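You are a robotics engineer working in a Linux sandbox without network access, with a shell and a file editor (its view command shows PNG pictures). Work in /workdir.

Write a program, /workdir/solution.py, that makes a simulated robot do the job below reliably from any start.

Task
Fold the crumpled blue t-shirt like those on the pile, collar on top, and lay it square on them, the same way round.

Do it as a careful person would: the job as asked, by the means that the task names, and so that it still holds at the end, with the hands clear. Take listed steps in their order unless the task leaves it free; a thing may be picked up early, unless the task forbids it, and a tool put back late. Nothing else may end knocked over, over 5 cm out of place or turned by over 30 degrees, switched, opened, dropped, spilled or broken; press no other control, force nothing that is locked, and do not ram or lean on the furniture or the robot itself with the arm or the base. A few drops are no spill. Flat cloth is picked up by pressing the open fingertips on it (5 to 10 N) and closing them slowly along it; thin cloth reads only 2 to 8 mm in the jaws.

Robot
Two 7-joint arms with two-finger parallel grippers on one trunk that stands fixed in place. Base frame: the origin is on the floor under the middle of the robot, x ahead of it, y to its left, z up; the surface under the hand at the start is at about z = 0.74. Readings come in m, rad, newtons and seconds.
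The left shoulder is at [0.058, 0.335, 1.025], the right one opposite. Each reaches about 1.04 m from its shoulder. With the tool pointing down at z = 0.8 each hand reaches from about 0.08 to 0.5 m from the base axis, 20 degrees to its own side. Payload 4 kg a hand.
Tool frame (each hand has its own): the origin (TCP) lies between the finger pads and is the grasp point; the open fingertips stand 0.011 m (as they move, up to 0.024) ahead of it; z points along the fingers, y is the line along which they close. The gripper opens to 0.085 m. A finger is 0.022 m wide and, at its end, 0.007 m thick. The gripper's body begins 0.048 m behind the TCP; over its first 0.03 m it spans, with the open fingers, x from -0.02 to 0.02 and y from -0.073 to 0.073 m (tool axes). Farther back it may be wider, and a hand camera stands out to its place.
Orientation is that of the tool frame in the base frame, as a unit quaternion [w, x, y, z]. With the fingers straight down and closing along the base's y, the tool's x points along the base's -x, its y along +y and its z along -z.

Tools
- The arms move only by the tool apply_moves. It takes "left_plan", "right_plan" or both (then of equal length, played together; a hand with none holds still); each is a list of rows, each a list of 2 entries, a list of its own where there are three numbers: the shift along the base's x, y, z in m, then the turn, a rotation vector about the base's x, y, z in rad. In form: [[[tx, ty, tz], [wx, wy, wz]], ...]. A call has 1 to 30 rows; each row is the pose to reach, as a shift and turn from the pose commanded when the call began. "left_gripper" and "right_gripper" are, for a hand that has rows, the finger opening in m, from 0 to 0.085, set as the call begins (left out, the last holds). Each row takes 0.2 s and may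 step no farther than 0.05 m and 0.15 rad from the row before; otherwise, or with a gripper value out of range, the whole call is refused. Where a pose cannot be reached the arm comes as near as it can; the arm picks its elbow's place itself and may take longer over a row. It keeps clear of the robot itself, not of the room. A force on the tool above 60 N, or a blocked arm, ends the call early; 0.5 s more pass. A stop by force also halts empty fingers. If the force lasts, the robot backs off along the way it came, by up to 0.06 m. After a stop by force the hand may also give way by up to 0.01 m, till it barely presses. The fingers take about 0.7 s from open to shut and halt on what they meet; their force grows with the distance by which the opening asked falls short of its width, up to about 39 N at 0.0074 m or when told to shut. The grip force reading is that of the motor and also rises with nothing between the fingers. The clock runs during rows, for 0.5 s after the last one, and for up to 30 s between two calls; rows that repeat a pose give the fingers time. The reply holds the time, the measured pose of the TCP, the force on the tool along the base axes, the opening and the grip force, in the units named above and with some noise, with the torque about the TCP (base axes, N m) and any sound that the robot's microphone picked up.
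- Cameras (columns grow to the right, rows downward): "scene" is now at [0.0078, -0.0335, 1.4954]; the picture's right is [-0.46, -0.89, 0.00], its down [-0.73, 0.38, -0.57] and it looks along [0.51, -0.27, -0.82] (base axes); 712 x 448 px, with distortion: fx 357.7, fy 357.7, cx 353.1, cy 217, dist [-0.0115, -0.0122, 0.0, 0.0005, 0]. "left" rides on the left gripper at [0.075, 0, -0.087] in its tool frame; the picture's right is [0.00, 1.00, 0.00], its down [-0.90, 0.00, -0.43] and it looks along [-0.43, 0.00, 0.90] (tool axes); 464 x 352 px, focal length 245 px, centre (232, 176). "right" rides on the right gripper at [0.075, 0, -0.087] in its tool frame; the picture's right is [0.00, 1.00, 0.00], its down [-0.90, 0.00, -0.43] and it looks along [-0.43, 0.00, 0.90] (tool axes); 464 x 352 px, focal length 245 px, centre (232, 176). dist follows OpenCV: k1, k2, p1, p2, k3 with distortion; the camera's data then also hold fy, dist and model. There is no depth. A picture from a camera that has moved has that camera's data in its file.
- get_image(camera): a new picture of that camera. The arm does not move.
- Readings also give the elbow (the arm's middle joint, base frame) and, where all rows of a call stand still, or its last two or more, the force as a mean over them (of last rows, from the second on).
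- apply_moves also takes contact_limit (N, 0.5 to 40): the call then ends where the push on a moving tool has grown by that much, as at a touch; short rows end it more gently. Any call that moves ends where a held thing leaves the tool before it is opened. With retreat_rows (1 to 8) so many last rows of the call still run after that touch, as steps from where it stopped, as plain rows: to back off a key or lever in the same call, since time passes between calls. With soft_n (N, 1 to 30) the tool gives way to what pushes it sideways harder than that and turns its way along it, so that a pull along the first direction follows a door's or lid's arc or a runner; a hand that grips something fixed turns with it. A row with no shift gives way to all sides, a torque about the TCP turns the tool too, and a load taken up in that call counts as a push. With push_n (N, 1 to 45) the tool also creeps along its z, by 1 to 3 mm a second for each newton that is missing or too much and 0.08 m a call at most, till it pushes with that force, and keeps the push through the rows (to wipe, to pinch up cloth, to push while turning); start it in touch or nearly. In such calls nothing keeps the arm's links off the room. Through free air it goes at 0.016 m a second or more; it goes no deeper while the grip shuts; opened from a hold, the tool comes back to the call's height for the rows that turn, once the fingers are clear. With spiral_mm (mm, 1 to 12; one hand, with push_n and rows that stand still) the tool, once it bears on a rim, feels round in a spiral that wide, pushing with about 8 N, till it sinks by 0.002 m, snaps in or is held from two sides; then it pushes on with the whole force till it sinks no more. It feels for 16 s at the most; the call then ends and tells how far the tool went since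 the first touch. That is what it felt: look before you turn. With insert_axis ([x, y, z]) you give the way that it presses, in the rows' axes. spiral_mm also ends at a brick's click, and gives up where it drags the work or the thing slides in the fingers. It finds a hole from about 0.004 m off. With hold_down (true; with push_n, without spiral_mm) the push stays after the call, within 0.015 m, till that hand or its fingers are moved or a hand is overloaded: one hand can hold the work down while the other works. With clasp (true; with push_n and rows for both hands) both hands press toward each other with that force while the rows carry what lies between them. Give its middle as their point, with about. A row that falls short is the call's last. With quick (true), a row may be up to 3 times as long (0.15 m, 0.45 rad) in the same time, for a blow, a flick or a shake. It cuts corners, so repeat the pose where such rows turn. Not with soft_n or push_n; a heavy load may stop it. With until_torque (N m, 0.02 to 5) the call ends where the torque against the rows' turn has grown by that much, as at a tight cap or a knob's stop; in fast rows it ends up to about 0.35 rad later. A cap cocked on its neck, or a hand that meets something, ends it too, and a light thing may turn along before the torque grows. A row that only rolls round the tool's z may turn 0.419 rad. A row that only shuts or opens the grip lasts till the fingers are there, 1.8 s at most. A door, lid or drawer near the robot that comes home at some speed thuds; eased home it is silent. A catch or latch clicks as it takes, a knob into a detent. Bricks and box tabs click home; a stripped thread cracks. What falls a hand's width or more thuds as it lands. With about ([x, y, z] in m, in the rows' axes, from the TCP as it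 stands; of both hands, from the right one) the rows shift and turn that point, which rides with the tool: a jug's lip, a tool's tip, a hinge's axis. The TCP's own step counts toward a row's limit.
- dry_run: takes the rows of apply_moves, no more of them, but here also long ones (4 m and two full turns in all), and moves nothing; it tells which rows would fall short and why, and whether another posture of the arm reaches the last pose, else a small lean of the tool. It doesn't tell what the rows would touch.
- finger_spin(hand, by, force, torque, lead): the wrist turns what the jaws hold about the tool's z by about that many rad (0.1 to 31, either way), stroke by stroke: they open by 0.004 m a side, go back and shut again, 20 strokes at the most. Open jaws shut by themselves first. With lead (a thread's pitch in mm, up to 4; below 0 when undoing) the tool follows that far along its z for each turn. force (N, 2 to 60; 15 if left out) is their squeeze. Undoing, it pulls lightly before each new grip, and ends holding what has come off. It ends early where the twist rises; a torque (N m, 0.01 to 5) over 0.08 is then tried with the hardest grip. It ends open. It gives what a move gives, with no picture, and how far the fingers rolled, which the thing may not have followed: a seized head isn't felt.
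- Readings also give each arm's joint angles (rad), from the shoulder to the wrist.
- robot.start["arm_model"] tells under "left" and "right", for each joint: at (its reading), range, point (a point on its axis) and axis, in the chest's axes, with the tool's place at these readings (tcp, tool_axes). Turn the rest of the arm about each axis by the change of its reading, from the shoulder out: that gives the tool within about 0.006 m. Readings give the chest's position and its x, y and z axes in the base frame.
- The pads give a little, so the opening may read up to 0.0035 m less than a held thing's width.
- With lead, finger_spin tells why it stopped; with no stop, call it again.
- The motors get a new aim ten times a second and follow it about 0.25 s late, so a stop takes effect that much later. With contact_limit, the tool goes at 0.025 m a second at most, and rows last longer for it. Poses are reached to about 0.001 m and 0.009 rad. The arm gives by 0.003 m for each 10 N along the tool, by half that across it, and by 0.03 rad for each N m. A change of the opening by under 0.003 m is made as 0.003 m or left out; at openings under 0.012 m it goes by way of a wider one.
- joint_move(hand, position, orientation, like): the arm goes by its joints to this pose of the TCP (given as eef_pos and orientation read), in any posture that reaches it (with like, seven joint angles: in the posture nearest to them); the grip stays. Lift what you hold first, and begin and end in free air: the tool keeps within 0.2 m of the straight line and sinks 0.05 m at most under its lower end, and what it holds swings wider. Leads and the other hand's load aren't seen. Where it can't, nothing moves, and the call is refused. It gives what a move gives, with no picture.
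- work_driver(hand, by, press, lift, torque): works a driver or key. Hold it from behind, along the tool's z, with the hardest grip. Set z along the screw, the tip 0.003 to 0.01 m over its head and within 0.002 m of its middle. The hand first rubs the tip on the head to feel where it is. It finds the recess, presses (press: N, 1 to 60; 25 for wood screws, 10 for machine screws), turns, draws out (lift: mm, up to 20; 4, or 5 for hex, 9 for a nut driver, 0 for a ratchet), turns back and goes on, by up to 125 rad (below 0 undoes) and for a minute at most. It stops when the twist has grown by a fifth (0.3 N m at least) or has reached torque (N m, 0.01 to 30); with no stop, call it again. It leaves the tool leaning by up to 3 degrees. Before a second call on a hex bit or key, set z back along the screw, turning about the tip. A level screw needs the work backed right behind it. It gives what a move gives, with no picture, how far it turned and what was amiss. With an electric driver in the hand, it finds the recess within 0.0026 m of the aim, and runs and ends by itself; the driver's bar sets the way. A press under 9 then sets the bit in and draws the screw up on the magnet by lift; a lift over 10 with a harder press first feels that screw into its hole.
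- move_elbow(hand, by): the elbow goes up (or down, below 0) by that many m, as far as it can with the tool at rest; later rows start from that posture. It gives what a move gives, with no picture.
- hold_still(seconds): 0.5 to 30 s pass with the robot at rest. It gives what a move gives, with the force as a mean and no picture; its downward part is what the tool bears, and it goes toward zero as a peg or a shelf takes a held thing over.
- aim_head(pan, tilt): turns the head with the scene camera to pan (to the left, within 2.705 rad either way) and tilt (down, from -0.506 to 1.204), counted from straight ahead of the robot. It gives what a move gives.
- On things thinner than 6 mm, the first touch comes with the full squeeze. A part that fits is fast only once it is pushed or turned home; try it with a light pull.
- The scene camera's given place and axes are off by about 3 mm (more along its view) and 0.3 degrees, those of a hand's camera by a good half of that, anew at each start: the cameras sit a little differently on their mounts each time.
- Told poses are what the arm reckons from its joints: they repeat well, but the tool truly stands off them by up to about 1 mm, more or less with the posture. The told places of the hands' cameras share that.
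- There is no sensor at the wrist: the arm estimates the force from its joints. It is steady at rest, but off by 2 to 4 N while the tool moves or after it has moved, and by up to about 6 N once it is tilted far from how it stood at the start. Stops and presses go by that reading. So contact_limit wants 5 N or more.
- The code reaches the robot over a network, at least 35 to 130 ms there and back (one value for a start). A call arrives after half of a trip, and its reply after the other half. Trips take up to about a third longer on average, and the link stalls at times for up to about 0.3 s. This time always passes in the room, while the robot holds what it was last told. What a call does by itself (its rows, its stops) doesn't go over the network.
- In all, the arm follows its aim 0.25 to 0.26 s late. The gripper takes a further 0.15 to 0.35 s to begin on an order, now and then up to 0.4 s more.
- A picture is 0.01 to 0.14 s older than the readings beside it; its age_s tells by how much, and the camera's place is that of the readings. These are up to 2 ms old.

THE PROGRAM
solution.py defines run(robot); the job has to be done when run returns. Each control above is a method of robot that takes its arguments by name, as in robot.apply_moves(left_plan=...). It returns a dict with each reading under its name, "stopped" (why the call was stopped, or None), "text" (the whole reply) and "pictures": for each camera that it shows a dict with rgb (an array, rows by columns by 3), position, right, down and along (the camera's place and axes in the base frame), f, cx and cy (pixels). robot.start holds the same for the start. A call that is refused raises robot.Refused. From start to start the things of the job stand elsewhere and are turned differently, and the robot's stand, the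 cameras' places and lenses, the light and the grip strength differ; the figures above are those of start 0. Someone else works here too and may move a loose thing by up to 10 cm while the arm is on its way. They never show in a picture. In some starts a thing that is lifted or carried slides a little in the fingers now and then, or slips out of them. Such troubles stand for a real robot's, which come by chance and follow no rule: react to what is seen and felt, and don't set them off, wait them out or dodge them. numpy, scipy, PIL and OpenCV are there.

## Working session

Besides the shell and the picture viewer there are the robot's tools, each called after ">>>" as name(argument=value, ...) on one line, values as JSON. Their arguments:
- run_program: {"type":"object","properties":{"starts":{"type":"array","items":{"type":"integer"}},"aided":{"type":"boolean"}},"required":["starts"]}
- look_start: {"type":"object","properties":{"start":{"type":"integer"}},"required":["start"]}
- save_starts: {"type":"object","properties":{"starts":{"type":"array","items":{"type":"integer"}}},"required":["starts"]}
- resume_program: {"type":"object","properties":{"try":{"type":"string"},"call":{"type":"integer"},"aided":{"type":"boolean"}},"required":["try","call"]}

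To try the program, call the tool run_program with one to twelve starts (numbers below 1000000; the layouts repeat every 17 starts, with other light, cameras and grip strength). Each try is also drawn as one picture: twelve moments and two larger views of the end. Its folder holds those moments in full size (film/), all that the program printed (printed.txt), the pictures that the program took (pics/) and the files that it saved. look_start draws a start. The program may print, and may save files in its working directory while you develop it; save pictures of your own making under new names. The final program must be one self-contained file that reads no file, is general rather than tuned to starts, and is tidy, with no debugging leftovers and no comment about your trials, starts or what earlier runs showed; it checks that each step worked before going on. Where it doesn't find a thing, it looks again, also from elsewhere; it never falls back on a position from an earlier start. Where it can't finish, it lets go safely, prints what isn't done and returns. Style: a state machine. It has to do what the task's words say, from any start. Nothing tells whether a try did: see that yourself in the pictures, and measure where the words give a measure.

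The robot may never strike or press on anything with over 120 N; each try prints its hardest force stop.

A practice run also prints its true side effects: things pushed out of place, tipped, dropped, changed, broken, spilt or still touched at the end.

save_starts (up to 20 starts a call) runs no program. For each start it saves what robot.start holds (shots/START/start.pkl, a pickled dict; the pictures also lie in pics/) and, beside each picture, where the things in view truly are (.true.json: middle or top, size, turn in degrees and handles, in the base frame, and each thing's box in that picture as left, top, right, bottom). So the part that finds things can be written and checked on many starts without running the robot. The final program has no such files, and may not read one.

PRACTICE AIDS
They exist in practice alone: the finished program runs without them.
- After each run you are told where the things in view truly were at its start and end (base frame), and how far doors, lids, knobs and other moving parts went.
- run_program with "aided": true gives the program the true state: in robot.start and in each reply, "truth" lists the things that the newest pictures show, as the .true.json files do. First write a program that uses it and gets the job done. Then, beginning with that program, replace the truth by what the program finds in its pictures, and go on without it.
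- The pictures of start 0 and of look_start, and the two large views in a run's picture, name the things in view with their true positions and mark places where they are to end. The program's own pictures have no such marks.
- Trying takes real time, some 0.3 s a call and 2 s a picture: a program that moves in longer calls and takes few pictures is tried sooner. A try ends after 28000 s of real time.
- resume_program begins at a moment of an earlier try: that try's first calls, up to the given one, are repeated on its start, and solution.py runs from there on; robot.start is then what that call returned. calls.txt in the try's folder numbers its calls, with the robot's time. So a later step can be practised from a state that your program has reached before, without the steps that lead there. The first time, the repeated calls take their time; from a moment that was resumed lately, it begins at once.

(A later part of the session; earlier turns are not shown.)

```bash
cd /workdir && cat src/3_move.py src/4_bench.py
```

```text
# ---------------------------------------------------------------- moving

TIP_AHEAD = 0.022                       # fingertips ahead of the TCP
HAND_LENGTH, FOREARM, UPPER_ARM = 0.332, 0.314, 0.421
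UPRIGHT = Rotation.from_euler("x", np.pi)
LEANS = rad(np.arange(-45, 160, 0.5))
PARKED = [0, -0.15, 0, 1.35, 0, 1.0, 0]
GENTLE, BRISK = 0.2, 0.4                # m/s
SWING_ROWS = 7
WIDE, EMPTY = 0.085, 0.0004             # finger openings

# A pose is an array: the fingertips' place and their height over the table, the heading of the
# hand's camera side were it upright, the heading toward which the fingers lean, and that lean.
HEIGHT, YAW, BEARING, LEAN = 2, 3, 4, 5


class Setback(Exception):
    """A step went wrong."""


def attitude(yaw, bearing, lean):
    return Rotation.from_euler("ZYZ", [bearing, -lean, yaw - bearing]) * UPRIGHT


def swivel(joints):
    """How far the elbow has swung out of the upright plane through shoulder and wrist."""
    arm = joints[5] - joints[1]
    if np.linalg.norm(arm[:2]) < 0.2:
        return 0.0
    return np.arccos(np.clip(unit(np.cross(arm, joints[3] - joints[1])) @ unit(np.cross(arm, [0, 0, 1])), -1, 1))


def averaged(rows, span):
    """The running mean of the rows after the first, carried on until it has come to rest on the last."""
    return rows[np.clip(np.arange(1, len(rows) + span - 1)[:, None] - np.arange(span), 0, len(rows) - 1)].mean(1)


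def shifted(pose, by=(0, 0), up=0.0):
    return pose + np.r_[by, up, 0, 0, 0]


class Arms:
    """Moves the hands by their fingertips and watches that they keep what they hold."""

    def __init__(self, robot):
        self.robot, self.start, self.now = robot, robot.start, robot.start
        self.shoulder = {hand: self.joints(hand)[0][1] for hand in HANDS}
        self.pose = {}
        self.holding = set()
        self.wall = -np.inf

    def call(self, control, **arguments):
        self.now = {**self.now, **getattr(self.robot, control)(**arguments)}
        return self.now

    def picture(self, camera):
        return self.call("get_image", camera=camera)["pictures"][camera]

    def rotation(self, hand):
        return Rotation.from_quat(np.roll(self.now[hand + "_orientation"], -1))

    def on_hand(self, hand, points):
        return self.now[hand + "_eef_pos"] + self.rotation(hand).apply(points)

    def tips(self, hand):
        return self.on_hand(hand, [0, 0, TIP_AHEAD]) - [0, 0, TABLE]

    def joints(self, hand, angles=None):
        """The places and axes of an arm's joints, and the place and rotation of its tool."""
        model = self.start["arm_model"][hand]
        angles = self.now[hand + "_joint angles"] if angles is None else angles
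        turn, shift = Rotation.from_matrix(np.transpose(self.start["chest axes"])), self.start["chest position"]
        places, axes = [], []
        for point, axis, change in zip(model["point"], model["axis"], np.subtract(angles, model["at"])):
            places.append(turn.apply(point) + shift)
            axes.append(turn.apply(unit(axis)))
            turn = turn * Rotation.from_rotvec(unit(axis) * change)
            shift = places[-1] - turn.apply(point)
        tool = Rotation.from_matrix(np.transpose(model["tool_axes"]))
        return np.array(places), np.array(axes), turn.apply(model["tcp"]) + shift, turn * tool

    def silhouette(self, camera):
        """The pixels that the arms may hide."""
        mask = np.zeros(camera["rgb"].shape[:2], np.uint8)
        for hand in HANDS:
            joints = self.joints(hand)[0]
            palm, *lens = self.on_hand(hand, [[0, 0, -0.085], [0.075, -0.03, -0.11], [0.075, 0.03, -0.11]])
            limbs = [(joints[1], joints[3], 0.065), (joints[3], joints[5], 0.06)]
            if np.linalg.norm(camera["position"] - palm) > 0.1:
                limbs += [(joints[5], palm, 0.052), (*lens, 0.035)]
            for side in (-1, 1):
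                gap = self.now[hand + "_width"] / 2
                root, knuckle, pad, tip = self.on_hand(hand, np.array(
                    [[0, 0.025, -0.07], [0, gap + 0.015, -0.04], [0, gap + 0.01, -0.03], [0, gap + 0.007, 0.019 - gap / 4]])
                    * [1, side, 1])
                limbs += [(root, knuckle, 0.024), (pad, tip, 0.014)]
            for a, b, radius in limbs:
                for centre in np.linspace(a, b, 12):
                    draw_ball(mask, camera, centre, radius)
        return mask > 0

    def farthest(self, hand, y, reach=0.98):
        """How far ahead a hand can still work near the table at this y."""
        return self.shoulder[hand][0] + np.sqrt(max(reach ** 2 - (y - self.shoulder[hand][1]) ** 2, 0))

    def outward(self, hand, place):
        return heading(place[:2] - self.shoulder[hand][:2])

    def at(self, hand, place, height, yaw=None, bearing=None, lean=0.0):
        bearing = self.outward(hand, place) if bearing is None else bearing
        return np.r_[place, height, bearing if yaw is None else yaw, bearing, lean]

    def lean(self, hand, pose):
        """The lean nearest to the one asked at which the arm is neither overstretched nor cramped."""
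        tips = pose[:3] + [0, 0, TABLE] - self.shoulder[hand]
        fingers = np.c_[np.outer(np.sin(LEANS), direction(pose[BEARING])), -np.cos(LEANS)]
        wrist = tips - HAND_LENGTH * fingers
        reach = np.linalg.norm(wrist, axis=1)
        out = wrist / reach[:, None]
        up = [0, 0, 1] - out * out[:, 2:]
        up /= np.linalg.norm(up, axis=1, keepdims=True) + 1e-9
        bend = np.arccos(np.clip((reach ** 2 + FOREARM ** 2 - UPPER_ARM ** 2) / (2 * reach * FOREARM), -1, 1))
        forearm = out * np.cos(bend)[:, None] - up * np.sin(bend)[:, None]
        straightness = (forearm * fingers).sum(1)
        longest = max(np.interp(pose[HEIGHT], [0.1, 0.35], [0.70, 0.65]), reach.min() + 0.012)
        shortest = np.clip(np.linalg.norm(tips + [0, 0, HAND_LENGTH]), 0.29, 0.38)
        strain = (np.maximum(reach - longest, 0) + np.maximum(shortest - reach, 0)
                  + 0.3 * np.maximum(np.cos(1.85) - straightness, 0) + np.maximum(straightness - np.cos(0.35), 0))
        return LEANS[np.argmin(100 * strain + np.abs(LEANS - pose[LEAN]))]

    def turned(self, hand, pose):
        return attitude(pose[YAW], pose[BEARING], self.lean(hand, pose))

    def standing(self, hand, pose, opening):
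        """The pose raised so that its height is that of the fingertips' lowest corner."""
        slope = np.abs(self.turned(hand, pose).as_matrix()[2])
        return shifted(pose, up=0.011 * slope[0] + (opening / 2 + 0.007) * slope[1])

    def astride(self, hand, height, place, ridge, lean=0.0):
        """A pose with the fingertips level on either side of a line, as near to that heading as the reach allows."""
        outward = self.outward(hand, place)
        off = wrap(ridge - outward / 2, np.pi) - outward / 2
        pose = self.at(hand, place, height, yaw=outward + off, lean=lean)
        if abs(self.lean(hand, pose)) > rad(1):
            for share in np.linspace(1, 0, 21):
                pose = self.at(hand, place, height, bearing=outward + share * off, lean=lean)
                wrist = place - self.turned(hand, pose).apply([0, 0, HAND_LENGTH])[:2] - self.shoulder[hand][:2]
                if abs(self.lean(hand, pose)) < rad(30) and np.linalg.norm(wrist) < 0.705:
                    break
        return pose

    def park(self, hands=HANDS):
        for hand in hands:
            place, turn = self.joints(hand, PARKED)[2:]
            if np.abs(np.subtract(self.now[hand + "_joint angles"], PARKED)).max() > 0.3:
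                self.call("joint_move", hand=hand, position=place.tolist(),
                          orientation=np.roll(turn.as_quat(), 1).tolist(), like=PARKED)
            self.pose[hand] = np.r_[self.tips(hand), 0, 0, np.arccos(-turn.as_matrix()[2, 2])]

    def move(self, paths, speed=GENTLE, opening=None, steady=False):
        """Take the hands together through their lists of poses; the opening is for those that are empty.

        A steady move is averaged over one swing of the hanging shirt, so that it starts none.
        """
        legs = max(map(len, paths.values()))
        times = np.linspace(0, legs, 10 * legs + 1)
        effort, tracks = np.full(10 * legs, 1e-6), {}
        for hand, path in paths.items():
            stops = [np.r_[self.tips(hand), self.pose[hand][YAW:]]] + path + path[-1:] * (legs - len(path))
            poses = interp1d(range(legs + 1), stops, axis=0)(times)
            turns = Rotation.concatenate([self.rotation(hand)] + [self.turned(hand, pose) for pose in poses[1:]])
            places = poses[:, :3] + [0, 0, TABLE] - turns.apply([0, 0, TIP_AHEAD])
            effort = np.maximum.reduce([effort, np.linalg.norm(np.diff(places, axis=0), axis=1),
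                                        0.3 * (turns[1:] * turns[:-1].inv()).magnitude()])
            tracks[hand], self.pose[hand] = (places, turns), path[-1]
        progress = np.r_[0, np.cumsum(effort)]
        count, span = int(np.ceil(progress[-1] / (0.2 * speed))), SWING_ROWS if steady else 1
        if steady:
            count = min(count, 31 - span)
        rows = np.linspace(0, progress[-1], count + 1)
        self.play({hand: (averaged(interp1d(progress, places, axis=0)(rows), span),
                          Slerp(progress, turns)(averaged(rows, span).clip(0, progress[-1])))
                   for hand, (places, turns) in tracks.items()}, rows[1] > 0.2 * GENTLE, opening, steady)
        if any(np.linalg.norm(self.tips(hand) - self.pose[hand][:3]) > 0.04 for hand in paths):
            raise Setback("a hand fell short of its aim")

    def play(self, tracks, quick, opening, steady):
        """Run the rows, pausing wherever an elbow would swing out to raise it again."""
        done, count = 0, len(next(iter(tracks.values()))[0])
        while done < count:
            end = min(count, done + 30)
            for hand, (places, turns) in tracks.items():
                if self.tidy_rows(hand, places[done:end], turns[done:end]) < end - done:
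                    self.raise_elbow(hand)
                    if not steady:
                        end = min(end, done + max(3, self.tidy_rows(hand, places[done:end], turns[done:end])))
            part, done = slice(done, end), end
            plans = {"quick": True} if quick else {}
            for hand, (places, turns) in tracks.items():
                shift, turn = places[part] - self.now[hand + "_eef_pos"], turns[part] * self.rotation(hand).inv()
                plans[hand + "_plan"] = np.stack([shift, turn.as_rotvec()], 1).tolist()
                if opening is not None and hand not in self.holding:
                    plans[hand + "_gripper"] = opening
            stopped = self.call("apply_moves", **plans)["stopped"]
            if self.lost() or stopped:
                raise Setback(stopped or "the cloth slipped out of the fingers")

    def tidy_rows(self, hand, places, turns):
        """For how many rows the elbow stays up and off the wall if the joints move as little as they can."""
        angles = np.array(self.now[hand + "_joint angles"])
        for row, (place, turn) in enumerate(zip(places, turns)):
            for _ in range(3):
                joints, axes, tool, attitude_now = self.joints(hand, angles)
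                effect = np.r_[np.cross(axes, tool - joints).T, 0.3 * axes.T]
                error = np.r_[place - tool, 0.3 * (turn * attitude_now.inv()).as_rotvec()]
                angles = angles + effect.T @ np.linalg.solve(effect @ effect.T + 4e-4 * np.eye(6), error)
            if swivel(joints) > rad(12 if joints[3, 1] < self.wall + 0.12 else 35) or abs(angles[2]) > 1.2:
                return row
        return len(places)

    def raise_elbow(self, hand):
        """Raise the elbow, unless the upper arm is so upright that this would wind up the shoulder."""
        if swivel(self.joints(hand)[0]) > rad(8) and abs(self.now[hand + "_joint angles"][1]) > 0.35:
            log('   swivel', hand, np.degrees(swivel(self.joints(hand)[0])))  #dbg
            with suppress(self.robot.Refused):
                self.call("move_elbow", hand=hand, by=0.15)
            log('   swivel', hand, np.degrees(swivel(self.joints(hand)[0])), self.now[hand + "_joint angles"])  #dbg

    def grip(self, hands, opening, rows=1, **options):
        for hand in hands:
            options.update({hand + "_plan": np.zeros((rows, 2, 3)).tolist(), hand + "_gripper": opening})
        self.call("apply_moves", **options)
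        self.holding = self.holding - set(hands) if opening else self.holding | set(hands)

    def lost(self):
        """The hands that should hold cloth but have shut on nothing."""
        empty = {hand for hand in self.holding if self.now[hand + "_width"] < EMPTY}
        self.holding -= empty
        return empty

    def push(self, hand):
        return -self.rotation(hand).apply([0, 0, 1]) @ self.now[hand + "_force"]


# ---------------------------------------------------------------- the workplace

class LookAgain(Exception):
    """Nothing is spoilt yet: the step can begin anew."""


class Bench:
    """What is known of the table and the pile, and views of the shirt on it."""

    def __init__(self, arms):
        self.arms = arms
        self.correction = Rotation.identity()
        self.near, self.far, self.right, self.left = 0.2, 1.25, -1.25, 0.9
        self.pile, self.badge, self.pile_height = None, None, 0.03

    def flat(self, camera, hidden, height):
        return View(camera, hidden, (self.near - 0.08, self.right - 0.03), (self.far + 0.03, self.left + 0.08),
                    lambda x, y: (x, y, TABLE + height))

    def picture(self, name="scene"):
        """A camera's picture and the pixels that the arms hide in it."""
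        camera = dict(self.arms.picture(name))
        for key in ("position", "right", "down", "along"):
            camera[key] = np.array(camera[key], float)
            if name == "scene" and key != "position":
                camera[key] = self.correction.apply(camera[key])
        return camera, self.arms.silhouette(camera)

    def without_pile(self, camera, hidden):
        mask = hidden.astype(np.uint8)
        corners = np.array([[*c, TABLE + z] for c in self.pile.corners(0.015) for z in (0, self.pile_height + 0.005)])
        ahead = (corners - camera["position"]) @ camera["along"] > 0.03
        if ahead.sum() > 2:
            draw_hull(mask, camera, corners[ahead])
        return camera, mask > 0

    def survey(self):
        for pan, tilt in ((-0.15, 0.93), (-0.6, 0.93), (0.4, 0.93), (0, 0.7)):
            self.arms.call("aim_head", pan=pan, tilt=tilt)
            picture = self.picture()
            if find_prints(self.flat(*picture, self.pile_height)):
                break
        else:
            raise Setback("no pile in sight")
        near, far, right, left = find_table(self.flat(*picture, 0))
        self.arms.call("aim_head", pan=0.6 * float(heading([near + far, right + left + 0.3])), tilt=0.93)
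        camera, hidden = self.picture()
        table = find_table(self.flat(camera, hidden, 0))
        self.arms.wall = table[2]
        badges = find_prints(self.flat(camera, hidden, self.pile_height))
        if not badges:
            raise Setback("no pile in sight")
        seen = np.r_[badges[0].origin, TABLE + self.pile_height] - camera["position"]
        self.measure_pile(badges[0], np.sign((right + left) / 2 - badges[0].origin[1]))
        measured = np.r_[self.badge.origin, TABLE + self.pile_height] - camera["position"]
        self.correction = Rotation.from_rotvec(np.cross(unit(seen), unit(measured)))
        self.near, self.far, self.right, self.left = table
        log('SURVEY', table, 'badge', self.badge, 'pile', self.pile, self.pile_height, np.degrees(self.correction.as_rotvec()))  #dbg

    def from_above(self, hand, frame, aside=0.0):
        """A picture by a hand's camera, straight down on a place."""
        pose = self.arms.at(hand, frame.out([0, -0.125]) + [0, aside], 0.35, bearing=frame.angle, lean=rad(25))
        self.arms.move({hand: [pose]}, BRISK, opening=WIDE)
        self.arms.call("hold_still", seconds=0.5)
        return self.picture(hand)

    def measure_pile(self, guess, inward):
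        """Two close looks give the badge's place and height, which also true up the scene camera."""
        hand = nearer_hand(guess.origin)
        pictures, sights = [], []
        for aside in (0.0, 0.2, 0.12, 0.28):
            picture = self.from_above(hand, guess, inward * aside)
            badge = nearest_print(self.flat(*picture, self.pile_height), guess)
            show('close', self.flat(*picture, self.pile_height))  #dbg
            if badge:
                pictures.append(picture)
                sights.append(np.r_[badge.origin, TABLE + self.pile_height])
            if len(sights) == 2:
                break
        self.arms.park()
        if len(sights) < 2:
            raise Setback("the pile does not show from close by")
        place = nearest_to_lines([camera["position"] for camera, _ in pictures], sights)
        view = self.flat(*pictures[0], place[2] - TABLE)
        badge = nearest_print(view, guess)
        if badge is None or np.linalg.norm(badge.origin - place[:2]) > 0.004 or not 0.01 < place[2] - TABLE < 0.1:
            raise Setback("the looks at the pile disagree")
        self.pile_height, self.badge = place[2] - TABLE, badge
        outline = Box(badge.out([0, 0.02]), badge.angle, (1.2 * HEM[0], LENGTH / 2))
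        edge = self.flat(*pictures[0], self.pile_height - 0.01).edge()
        self.pile = fit_box(edge[np.abs(outline.beyond(edge)) < 0.03], outline)
        show('pile', self.flat(*pictures[0], self.pile_height - 0.01), [self.pile])  #dbg

    def follow_pile(self, picture):
        """Notice if someone has moved the pile."""
        badge = nearest_print(self.flat(*picture, self.pile_height), self.badge)
        moved = badge is not None and np.linalg.norm(badge.origin - self.badge.origin) > 0.008
        if moved:
            log('PILE MOVED', self.badge, badge)  #dbg
            self.pile = Box(badge.out(self.badge.into(self.pile.origin)),
                            self.pile.angle + badge.angle - self.badge.angle, self.pile.size)
            self.badge = badge
        return moved

    def look(self, height=0.003):
        """The shirt as it lies on the table."""
        picture = self.picture()
        self.follow_pile(picture)
        view = self.flat(*self.without_pile(*picture), height)
        if len(view.keep_largest().edge()) < 40:
            raise Setback("the shirt is not in sight")
        return view

    def free_span(self):
        """The right and left end of the table's free part."""
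        pile = self.pile.corners()[:, 1]
        return max((self.right, pile.min()), (pile.max(), self.left), key=np.ptp)

    def hanging_place(self):
        right, left = self.free_span()
        return np.array([0.54, min(max(0.0, right + 0.3), left - 0.26)])

    def lowest_height(self, place):
        """How high over the table the cloth that hangs over a place ends; None if it is out of the picture."""
        view = View(*self.without_pile(*self.picture()), (-0.05, place[1] - 0.2), (0.6, place[1] + 0.2),
                    lambda z, y: (place[0], y, TABLE + z)).keep_largest()
        points = view.points(view.cloth)
        if len(points): log('   hangs', self.arms.now['time_s'], points[0, 0], points[points[:, 0] < points[0, 0] + 0.04, 1].mean())  #dbg
        return points[:, 0].min() if len(points) else None


def nearer_hand(place):
    return "left" if place[1] > 0 else "right"


def nearest_print(view, expected):
    for badge in find_prints(view):
        whole = view.known[view.polygon(Box(badge.out([0, -0.025]), badge.angle, (0.18, 0.16)).corners())].all()
        if whole and np.linalg.norm(badge.origin - expected.origin) < 0.14 and abs(wrap(badge.angle - expected.angle)) < 0.7:
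            return badge
    return None
```

```bash
cd /workdir && cat src/5_unfold.py src/6_fold.py
```

```text
# ---------------------------------------------------------------- the job

NEAREST = 0.27                          # the least x at which both hands hold the shirt up


def draped(length, tautness=0.035):
    """How far ahead of and above the line where cloth leaves the table a hand holds this length of it."""
    return tautness * np.arcsinh(length / tautness), np.hypot(length, tautness) - tautness


class Job:
    """A state machine: each state looks, checks what the one before achieved, acts and returns the next."""

    def __init__(self, robot):
        self.arms = Arms(robot)
        self.bench = Bench(self.arms)
        self.regrasps = 0
        self.span = 0.0         # how far apart the hands hold the shirt
        self.shirt = None

    # ------------------------------------------------------------ handling

    def pinch(self, spots, seen, level=0.002, opening=0.05):
        """Pinch up flat cloth; spots gives each hand its place and the heading of the ridge to raise there."""
        arms = self.arms
        poses = {hand: arms.standing(hand, arms.astride(hand, level, *spot), opening) for hand, spot in spots.items()}
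        arms.move({hand: [shifted(pose, up=0.08)] for hand, pose in poses.items()}, BRISK, opening)
        snap(*spots)  #dbg
        if seen and seen.differs(self.bench.look()):
            raise LookAgain("the shirt has moved")
        force = float(np.clip(7 + np.mean([arms.push(hand) for hand in spots]), 4, 11))
        arms.move({hand: [pose] for hand, pose in poses.items()})
        arms.grip(spots, opening, rows=2, push_n=force)
        arms.grip(spots, 0, push_n=force)
        snap(*spots)  #dbg
        if arms.lost():
            raise LookAgain("the fingers caught no cloth")

    def let_go(self, hands=HANDS, away=(0, 0), opening=0.04):
        """Open, stroke away level so that the edge falls that way, and rise."""
        arms = self.arms
        arms.grip(hands, opening)
        snap('scene', *hands)  #dbg
        arms.move({hand: [shifted(arms.pose[hand], away), shifted(arms.pose[hand], away, up=0.12)] for hand in hands})

    def beside(self, hand, aside, height):
        """The hand pointing at the hanging cloth from its own side."""
        place = self.bench.hanging_place() + [0, SIDE[hand] * aside]
        return self.arms.at(hand, place, height, yaw=0.0, bearing=-SIDE[hand] * rad(80), lean=rad(40))

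    def aloft(self, hand, place, height):
        across = abs(place[1] - self.arms.shoulder[hand][1])
        return self.arms.at(hand, place, height, bearing=-SIDE[hand] * rad(np.interp(across, [0.35, 0.55], [75, 50])),
                            lean=rad(30))

    def under(self, hand, place, height, lean=rad(55)):
        """The hand with its camera below, clear of cloth that hangs into the fingers."""
        return self.arms.at(hand, place, height, yaw=SIDE[hand] * rad(100), bearing=-SIDE[hand] * rad(80), lean=lean)

    def waiting(self, hand):
        return self.under(hand, self.bench.hanging_place() + [-0.04, SIDE[hand] * 0.16], 0.15, rad(72))

    def hoist(self, holder, first, height):
        """Draw the cloth straight up off the table, which keeps it from swinging, and bring the other hand under it."""
        taker, place = OTHER[holder], self.bench.hanging_place()
        self.arms.move({holder: [first, self.aloft(holder, place, 0.45), self.aloft(holder, place, height)],
                        taker: [self.beside(taker, 0.22, 0.33), self.beside(taker, 0.22, 0.3), self.waiting(taker)]},
                       BRISK, opening=WIDE)

    # ------------------------------------------------------------ states: shaking out

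    def survey(self):
        self.arms.park()
        self.bench.survey()
        return self.pick_up

    def pick_up(self):
        """Lift the shirt by a sleeve if one lies open, else by its nearest corner; a heap by its middle."""
        arms, view = self.arms, self.bench.look()
        sleeve, edge = self.open_sleeve(view, rad(np.arange(0, 360, 8))), view.edge()
        inner = cv2.distanceTransform(view.cloth.astype(np.uint8), cv2.DIST_L2, 5)
        middle = view.points(inner == inner.max())[0]
        corner = edge[np.argmax(np.linalg.norm(edge - middle, axis=1) - 2 * edge[:, 0])]
        self.regrasps, height = 1, 0.94
        if sleeve:
            hand = self.able_hand(sleeve[0], sleeve[1][0])
            self.pinch({hand: sleeve[1]}, view)
        elif view.area(view.cloth) > 0.09 and self.on_table(corner):
            hand = nearer_hand(corner)
            self.pinch({hand: (corner + 0.03 * unit(middle - corner), heading(middle - corner))}, view)
        else:
            middle[0] = np.clip(middle[0] - 0.02, self.bench.near + 0.03, min(self.bench.far - 0.1, 0.9))
            hand, height, self.regrasps = nearer_hand(middle), 0.7, 0
            hand = self.able_hand(V['first'], middle) if V['first'] else hand; middle += V['off']  #dbg
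            if not self.pluck(hand, middle, view):
                self.pinch({hand: (middle, arms.outward(hand, middle))}, None, level=0.012, opening=0.06)
        arms.move({hand: [shifted(arms.pose[hand], up=0.15), self.beside(hand, 0.03, 0.35)]}, BRISK)
        self.hoist(hand, arms.pose[hand], height)
        return self.take_lowest

    def able_hand(self, hand, place):
        return hand if place[0] < self.arms.farthest(hand, place[1], 0.92) else nearer_hand(place)

    def pluck(self, hand, place, seen):
        """Take hold of the top of a heap."""
        arms = self.arms
        arms.move({hand: [arms.at(hand, place, 0.18)]}, BRISK, WIDE)
        if seen.differs(self.bench.look()):
            raise LookAgain("the shirt has moved")
        arms.move({hand: [arms.at(hand, place, 0.04)]})
        arms.grip([hand], 0)
        return not arms.lost()

    def open_sleeve(self, view, angles, face_up=None):
        """For a sleeve that lies flat: the hand that holds it when the print faces the robot, and where to pinch."""
        shirt, edge = find_shirt(view, angles), view.edge()
        face_up = view.shows_print() if face_up is None else face_up
        show('sleeve', view, [shirt]); log('sleeve fit', shirt, shirt.agreement(edge), 'face up', face_up)  #dbg
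        for side in sorted((1, -1), key=lambda side: shirt.out(TIP * [side, 1])[0]):
            tip = shirt.out(TIP * [side, 1])
            corner = find_corner(view, tip, side * shirt.right)
            if corner is None:
                continue
            log('   tip off', corner - tip, shirt.agreement(edge[np.linalg.norm(edge - tip, axis=1) < 0.12]))  #dbg
            if shirt.agreement(edge) > 0.5 and np.linalg.norm(corner - tip) < 0.04 and self.on_table(corner):
                return HANDS[int((side > 0) == face_up)], (corner - side * 0.035 * shirt.right, heading(shirt.right))
        return None

    def on_table(self, place):
        bench = self.bench
        return bench.near - 0.015 < place[0] < min(bench.far - 0.08, 0.9) and bench.right < place[1] < bench.left + 0.005

    def take_lowest(self):
        """The lowest point of a hanging shirt is a corner, and from a corner it is the opposite one."""
        arms, bench = self.arms, self.bench
        (holder,), place = arms.holding, bench.hanging_place()
        taker = OTHER[holder]
        self.set_hanging_height(holder, place)
        for bite in (0.018, 0.018, 0.028, 0.04):
            tip = find_lowest([bench.without_pile(*bench.picture(name)) for name in ("scene", taker)], place)
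            log('LOWEST', tip, 'holder', arms.tips(holder))  #dbg
            if tip is None:
                arms.move({holder: [shifted(arms.pose[holder], up=-0.04)]})
                continue
            inward = direction(self.waiting(taker)[BEARING])
            grasp = self.under(taker, tip[:2] + 0.018 * inward, tip[2] + bite)
            below = shifted(grasp, up=max(-0.045, 0.11 - grasp[HEIGHT]))
            arms.move({taker: [shifted(below, -0.09 * inward), below, grasp]})
            arms.grip([taker], 0)
            snap('scene', taker)  #dbg
            if not arms.lost():
                break
            arms.move({taker: [shifted(grasp, -0.09 * inward), self.waiting(taker)]}, opening=WIDE)
        if len(arms.holding) < 2:
            raise Setback("could not take the lowest corner")
        self.regrasps += 1
        length = np.linalg.norm(arms.tips(holder) - arms.tips(taker))
        log('LENGTH', length, self.regrasps)  #dbg
        if self.regrasps > 1 and length > 0.85 * np.linalg.norm(TIP + HEM):
            return self.spread
        if self.regrasps > 5:
            raise Setback("the shirt does not come undone")
        aside = min(0.15, 0.35 * length)
        arms.move({holder: [shifted(arms.pose[holder], up=-0.06), self.beside(holder, aside, 0.35)],
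                   taker: [self.under(taker, place + [0, SIDE[taker] * aside], 0.25), self.beside(taker, aside, 0.4)]},
                  BRISK)
        arms.grip([holder], WIDE)
        self.hoist(taker, arms.pose[taker], 0.92)
        return self.take_lowest

    def set_hanging_height(self, holder, place):
        for _ in range(4):
            lowest = self.bench.lowest_height(place)
            change = -0.25 if lowest is None else 0.175 - lowest
            if abs(change) < 0.035:
                return
            height = np.clip(self.arms.pose[holder][HEIGHT] + change, 0.38, 1.03)
            self.arms.move({holder: [self.aloft(holder, place, height)]})
        if lowest is None:
            raise Setback("nothing hangs from the hand")

    def spread(self):
        """Held by a hem corner and the opposite sleeve, the shirt lays its other sleeve flat; take that one."""
        arms, bench = self.arms, self.bench
        span = np.linalg.norm(arms.tips("left") - arms.tips("right")) - 0.04
        upper = max(HANDS, key=lambda hand: arms.tips(hand)[2])
        halfway = {hand: self.apart(hand, 0.7 * span, 0.54, 0.8 if hand == upper else 0.5) for hand in HANDS}
        halfway[OTHER[upper]][YAW:LEAN] = 0, SIDE[upper] * rad(45)
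        arms.move({hand: [halfway[hand], self.apart(hand, span, 0.48, 0.6), self.apart(hand, span, NEAREST, 0.55)]
                   for hand in HANDS}, BRISK, steady=True)
        snap('scene')  #dbg
        x = max(0.8, bench.near + 0.51)
        arms.move({hand: [self.apart(hand, span, x - 0.1, 0.17), self.apart(hand, span - 0.03, x, 0.11)]
                   for hand in HANDS}, BRISK, steady=True)
        view = bench.look()
        face_up = view.shows_print()
        view.leave_out(Frame([x - 0.1, 0], 0))
        sleeve = self.open_sleeve(view, rad(np.r_[110:170:6, -110:-170:-6]), face_up)
        hem_hand = sleeve and HANDS[int(np.cos(sleeve[1][1]) > 0)]
        if sleeve and V['anyface']: sleeve = hem_hand, sleeve[1]  #dbg
        if sleeve is None or sleeve[0] != hem_hand:
            arms.move({hand: [self.apart(hand, 0.85 * span, x, 0.06)] for hand in HANDS})
            self.let_go()
            arms.park()
            return self.pick_up
        self.let_go([hem_hand])
        self.pinch({hem_hand: sleeve[1]}, None)
        self.span = min(0.65, span - 0.04)
        return self.lay_by_sleeves

    def apart(self, hand, span, x, height, yaw=None):
        """One of two hands that hold the shirt stretched across the table's free part."""
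        return self.arms.at(hand, np.array([x, np.mean(self.bench.free_span()) + SIDE[hand] * span / 2]), height, yaw)

    def hang(self, span, length, yaws):
        """Lift the shirt clear of the table, close to the robot."""
        paths = {}
        for hand in HANDS:
            x = (self.arms.pose[hand][0] + 0.6) / 2
            paths[hand] = [shifted(self.arms.pose[hand], up=0.05), self.apart(hand, span - 0.02, x, 0.3, yaws[hand]),
                           self.apart(hand, span, 0.48, length - 0.05, yaws[hand]),
                           self.apart(hand, span, NEAREST, length + 0.045, yaws[hand])]
            paths[hand][1][1] = (paths[hand][0][1] + paths[hand][2][1]) / 2
        self.arms.move(paths, BRISK, steady=True)
        snap('scene')  #dbg

    def lay_by_sleeves(self):
        """Held by both sleeves, the shirt lays its hem flat."""
        arms, span, x = self.arms, self.span, max(0.84, self.bench.near + 0.545)
        self.hang(span, 0.56, dict.fromkeys(HANDS))
        arms.move({hand: [self.apart(hand, span, x - 0.17, 0.22), self.apart(hand, span, x, 0.04)] for hand in HANDS},
                  BRISK, steady=True)
        self.let_go()
        arms.park()
        return self.take_hem

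    def take_hem(self):
        arms, view = self.arms, self.bench.look()
        face_up = view.shows_print()
        view.leave_out(Frame([view.edge()[:, 0].min() + 0.3, 0], 0))
        shirt = find_shirt(view, rad(np.arange(-32, 33, 8)))
        corners = {hand: find_corner(view, shirt.out(HEM * [-SIDE[hand], 1]), -SIDE[hand] * shirt.right - shirt.ahead)
                   for hand in HANDS}
        show('hem', view, [shirt], [c for c in corners.values() if c is not None]); log('HEM', shirt, shirt.agreement(view.edge()), 'face up', face_up, *corners.values())  #dbg
        if any(corner is None or not self.on_table(corner) for corner in corners.values()):
            raise Setback("the hem does not lie on the table")
        if abs(np.linalg.norm(corners["left"] - corners["right"]) - 2 * HEM[0]) > 0.06:
            raise Setback("the hem does not lie open")
        inset = V['inset']
        self.pinch({hand: (corner + SIDE[hand] * inset[0] * shirt.right + inset[1] * shirt.ahead,
                           shirt.angle + SIDE[hand] * rad(V['ridge'])) for hand, corner in corners.items()},
                   view, opening=V['opening'])
        self.span = 2 * (HEM[0] - inset[0]) + V['stretch']
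        return self.lay_by_hem

    def lay_by_hem(self):
        """Held by its hem, the whole shirt lies down flat; what the table has no room for is folded back."""
        arms, bench, span = self.arms, self.bench, self.span
        yaws = {hand: arms.pose[hand][YAW] for hand in HANDS}
        bite = V['inset'][1]
        limit = min(bench.far - 0.05, *(arms.farthest(hand, self.apart(hand, span, 0.8, 0)[1], 0.935) for hand in HANDS))
        self.hang(span, LENGTH - bite, yaws)
        paths = {hand: [self.apart(hand, span, NEAREST + 0.09, LENGTH - bite - 0.04, yaws[hand])] for hand in HANDS}
        collar = max(bench.near - 0.01, NEAREST + 0.03)
        for rest, tautness in ((0.47, 0.07), (0.35, 0.07), (0.25, 0.05)):
            ahead, up = draped(rest, tautness)
            for hand in HANDS:
                paths[hand].append(self.apart(hand, span, collar + LENGTH - bite - rest + ahead, up, yaws[hand]))
        arms.move(paths, steady=True)
        view = bench.look()
        view.leave_out(Frame([collar + 0.38, 0], 0))
        shirt = find_shirt(view, rad([172, 180, 188]))
        cuff = np.clip(shirt.origin[0] - limit, 0.09, 0.2)
        cuff = max(cuff, V['cuff'])  #dbg
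        show('midlay', view, [shirt]); log('MIDLAY', collar, shirt.out([0, LENGTH]), shirt, shirt.agreement(view.edge()), 'cuff', cuff)  #dbg
        starts = {hand: shirt.out([SIDE[hand] * span / 2, bite]) for hand in HANDS}
        crease, (ahead, up) = Frame(shirt.out([0, cuff]), shirt.angle), draped(cuff - bite + 0.03)
        self.lower_flap(starts, crease, 0.012, [(0.03 - ahead, up)])
        self.shirt = shirt.folded(lower=cuff)
        return self.fold_sides

    # ------------------------------------------------------------ states: folding

    def carried(self, hand, place, height, turn=0.0):
        """A pose that keeps the held cloth headed as it is."""
        arms = self.arms
        return arms.standing(hand, arms.at(hand, place, height, yaw=arms.pose[hand][YAW] + turn), 0.035)

    def flap(self, hand, start, crease, level, rise=None):
        """The way over a crease, a frame that heads the way the flap goes: it neither drags the cloth nor slackens it."""
        along, reach = crease.into(start) * [1, -1]
        rise = rise or [(0.008 - reach, 0.025), (-0.25 * reach, 0.75 * reach + 0.01), (0, 0.75 * reach + 0.015)]
        fall = [(0.3 * reach, level + 0.7 * reach), (reach - 0.03, level + 0.02), (reach - 0.01, level)]
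        return [self.carried(hand, crease.out([along, ahead]), up) for ahead, up in rise + fall]

    def lower_flap(self, starts, crease, level, rise=None):
        self.arms.move({hand: self.flap(hand, start, crease, level, rise) for hand, start in starts.items()})
        snap('scene', *starts)  #dbg
        self.let_go(list(starts), V['stroke'] * crease.ahead, opening=0.035)
        self.arms.park(list(starts))

    def inspect(self, height, what):
        """Find the partly folded shirt again and make sure that it has the shape it should."""
        view = self.bench.look(height)
        shirt = find_shirt(view, self.shirt.angle + rad(np.arange(-24, 25, 8)), self.shirt.folds)
        depth = shirt.depth(view.edge())
        show(what, view, [shirt]); log('INSPECT', what, self.shirt, '->', shirt, 'out', -depth.min(), 'in', depth.max(), 'size', shirt.box().size)  #dbg
        if np.abs(depth).max() > 0.15:
            stop()  #dbg
            raise Setback(f"the {what} is not neat")
        self.shirt = shirt
        return view

    def side_crease(self, hand):
        return Frame(self.shirt.out([SIDE[hand] * self.bench.pile.size[0] / 2, 0]), self.shirt.angle + SIDE[hand] * np.pi / 2)

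    def fold_sides(self):
        arms, view, shirt = self.arms, self.inspect(0.003, "shirt"), self.shirt
        along = shirt.folds[2] + min(shirt.folds[2] / 2, V['along'])
        starts = {hand: shirt.out([SIDE[hand] * (HEM[0] - V['inset'][1]), along]) for hand in HANDS}
        self.pinch({hand: (start, shirt.angle) for hand, start in starts.items()}, view, 0.005, V['opening'])
        arms.move({hand: self.flap(hand, start, self.side_crease(hand), 0.016) for hand, start in starts.items()})
        snap('scene', *starts)  #dbg
        self.let_go(opening=0.03)
        arms.park()
        return self.fold_sleeves

    def fold_sleeves(self):
        view, shirt = self.bench.look(), self.shirt
        tips = {hand: find_corner(view, shirt.out(TIP * [SIDE[hand], 1]), SIDE[hand] * shirt.right) for hand in HANDS}
        tips = {hand: tip for hand, tip in tips.items() if tip is not None}
        show('tips', view, [shirt], list(tips.values())); log('TIPS', *[shirt.into(t) for t in tips.values()])  #dbg
        inward = {hand: -SIDE[hand] * 0.032 * shirt.right - 0.008 * shirt.ahead for hand in tips}
        self.pinch({hand: (tip + inward[hand], shirt.angle) for hand, tip in tips.items()}, view, opening=V['opening'])
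        for hand in tips:
            self.lower_flap({hand: shirt.out(TIP * [SIDE[hand], 1]) + inward[hand]}, self.side_crease(hand), 0.016)
        half = self.bench.pile.size[0] / 2
        self.shirt = shirt.folded(-half, half, shirt.folds[2])
        return self.fold_hem

    def fold_hem(self):
        view, shirt = self.inspect(0.008, "strip"), self.shirt
        lower = LENGTH - self.bench.pile.size[1] - 0.02
        left, right, cuff = shirt.folds
        if cuff > 0.28: return self.turn_over  #dbg
        starts = {"left": shirt.out([right - 0.045, cuff + 0.02]), "right": shirt.out([left + 0.045, cuff + 0.02])}
        if V['hem'] == 1 or any(start[0] > self.arms.farthest(hand, start[1], 0.945) for hand, start in starts.items()):
            start = shirt.out([(left + right) / 2, cuff + 0.02])
            starts = {nearer_hand(start): start}
        self.pinch({hand: (start, shirt.angle) for hand, start in starts.items()}, view, 0.01, 0.05)
        self.lower_flap(starts, Frame(shirt.out([0, lower]), shirt.angle), 0.028)
        self.shirt = shirt.folded(left, right, lower)
        return self.turn_over
```

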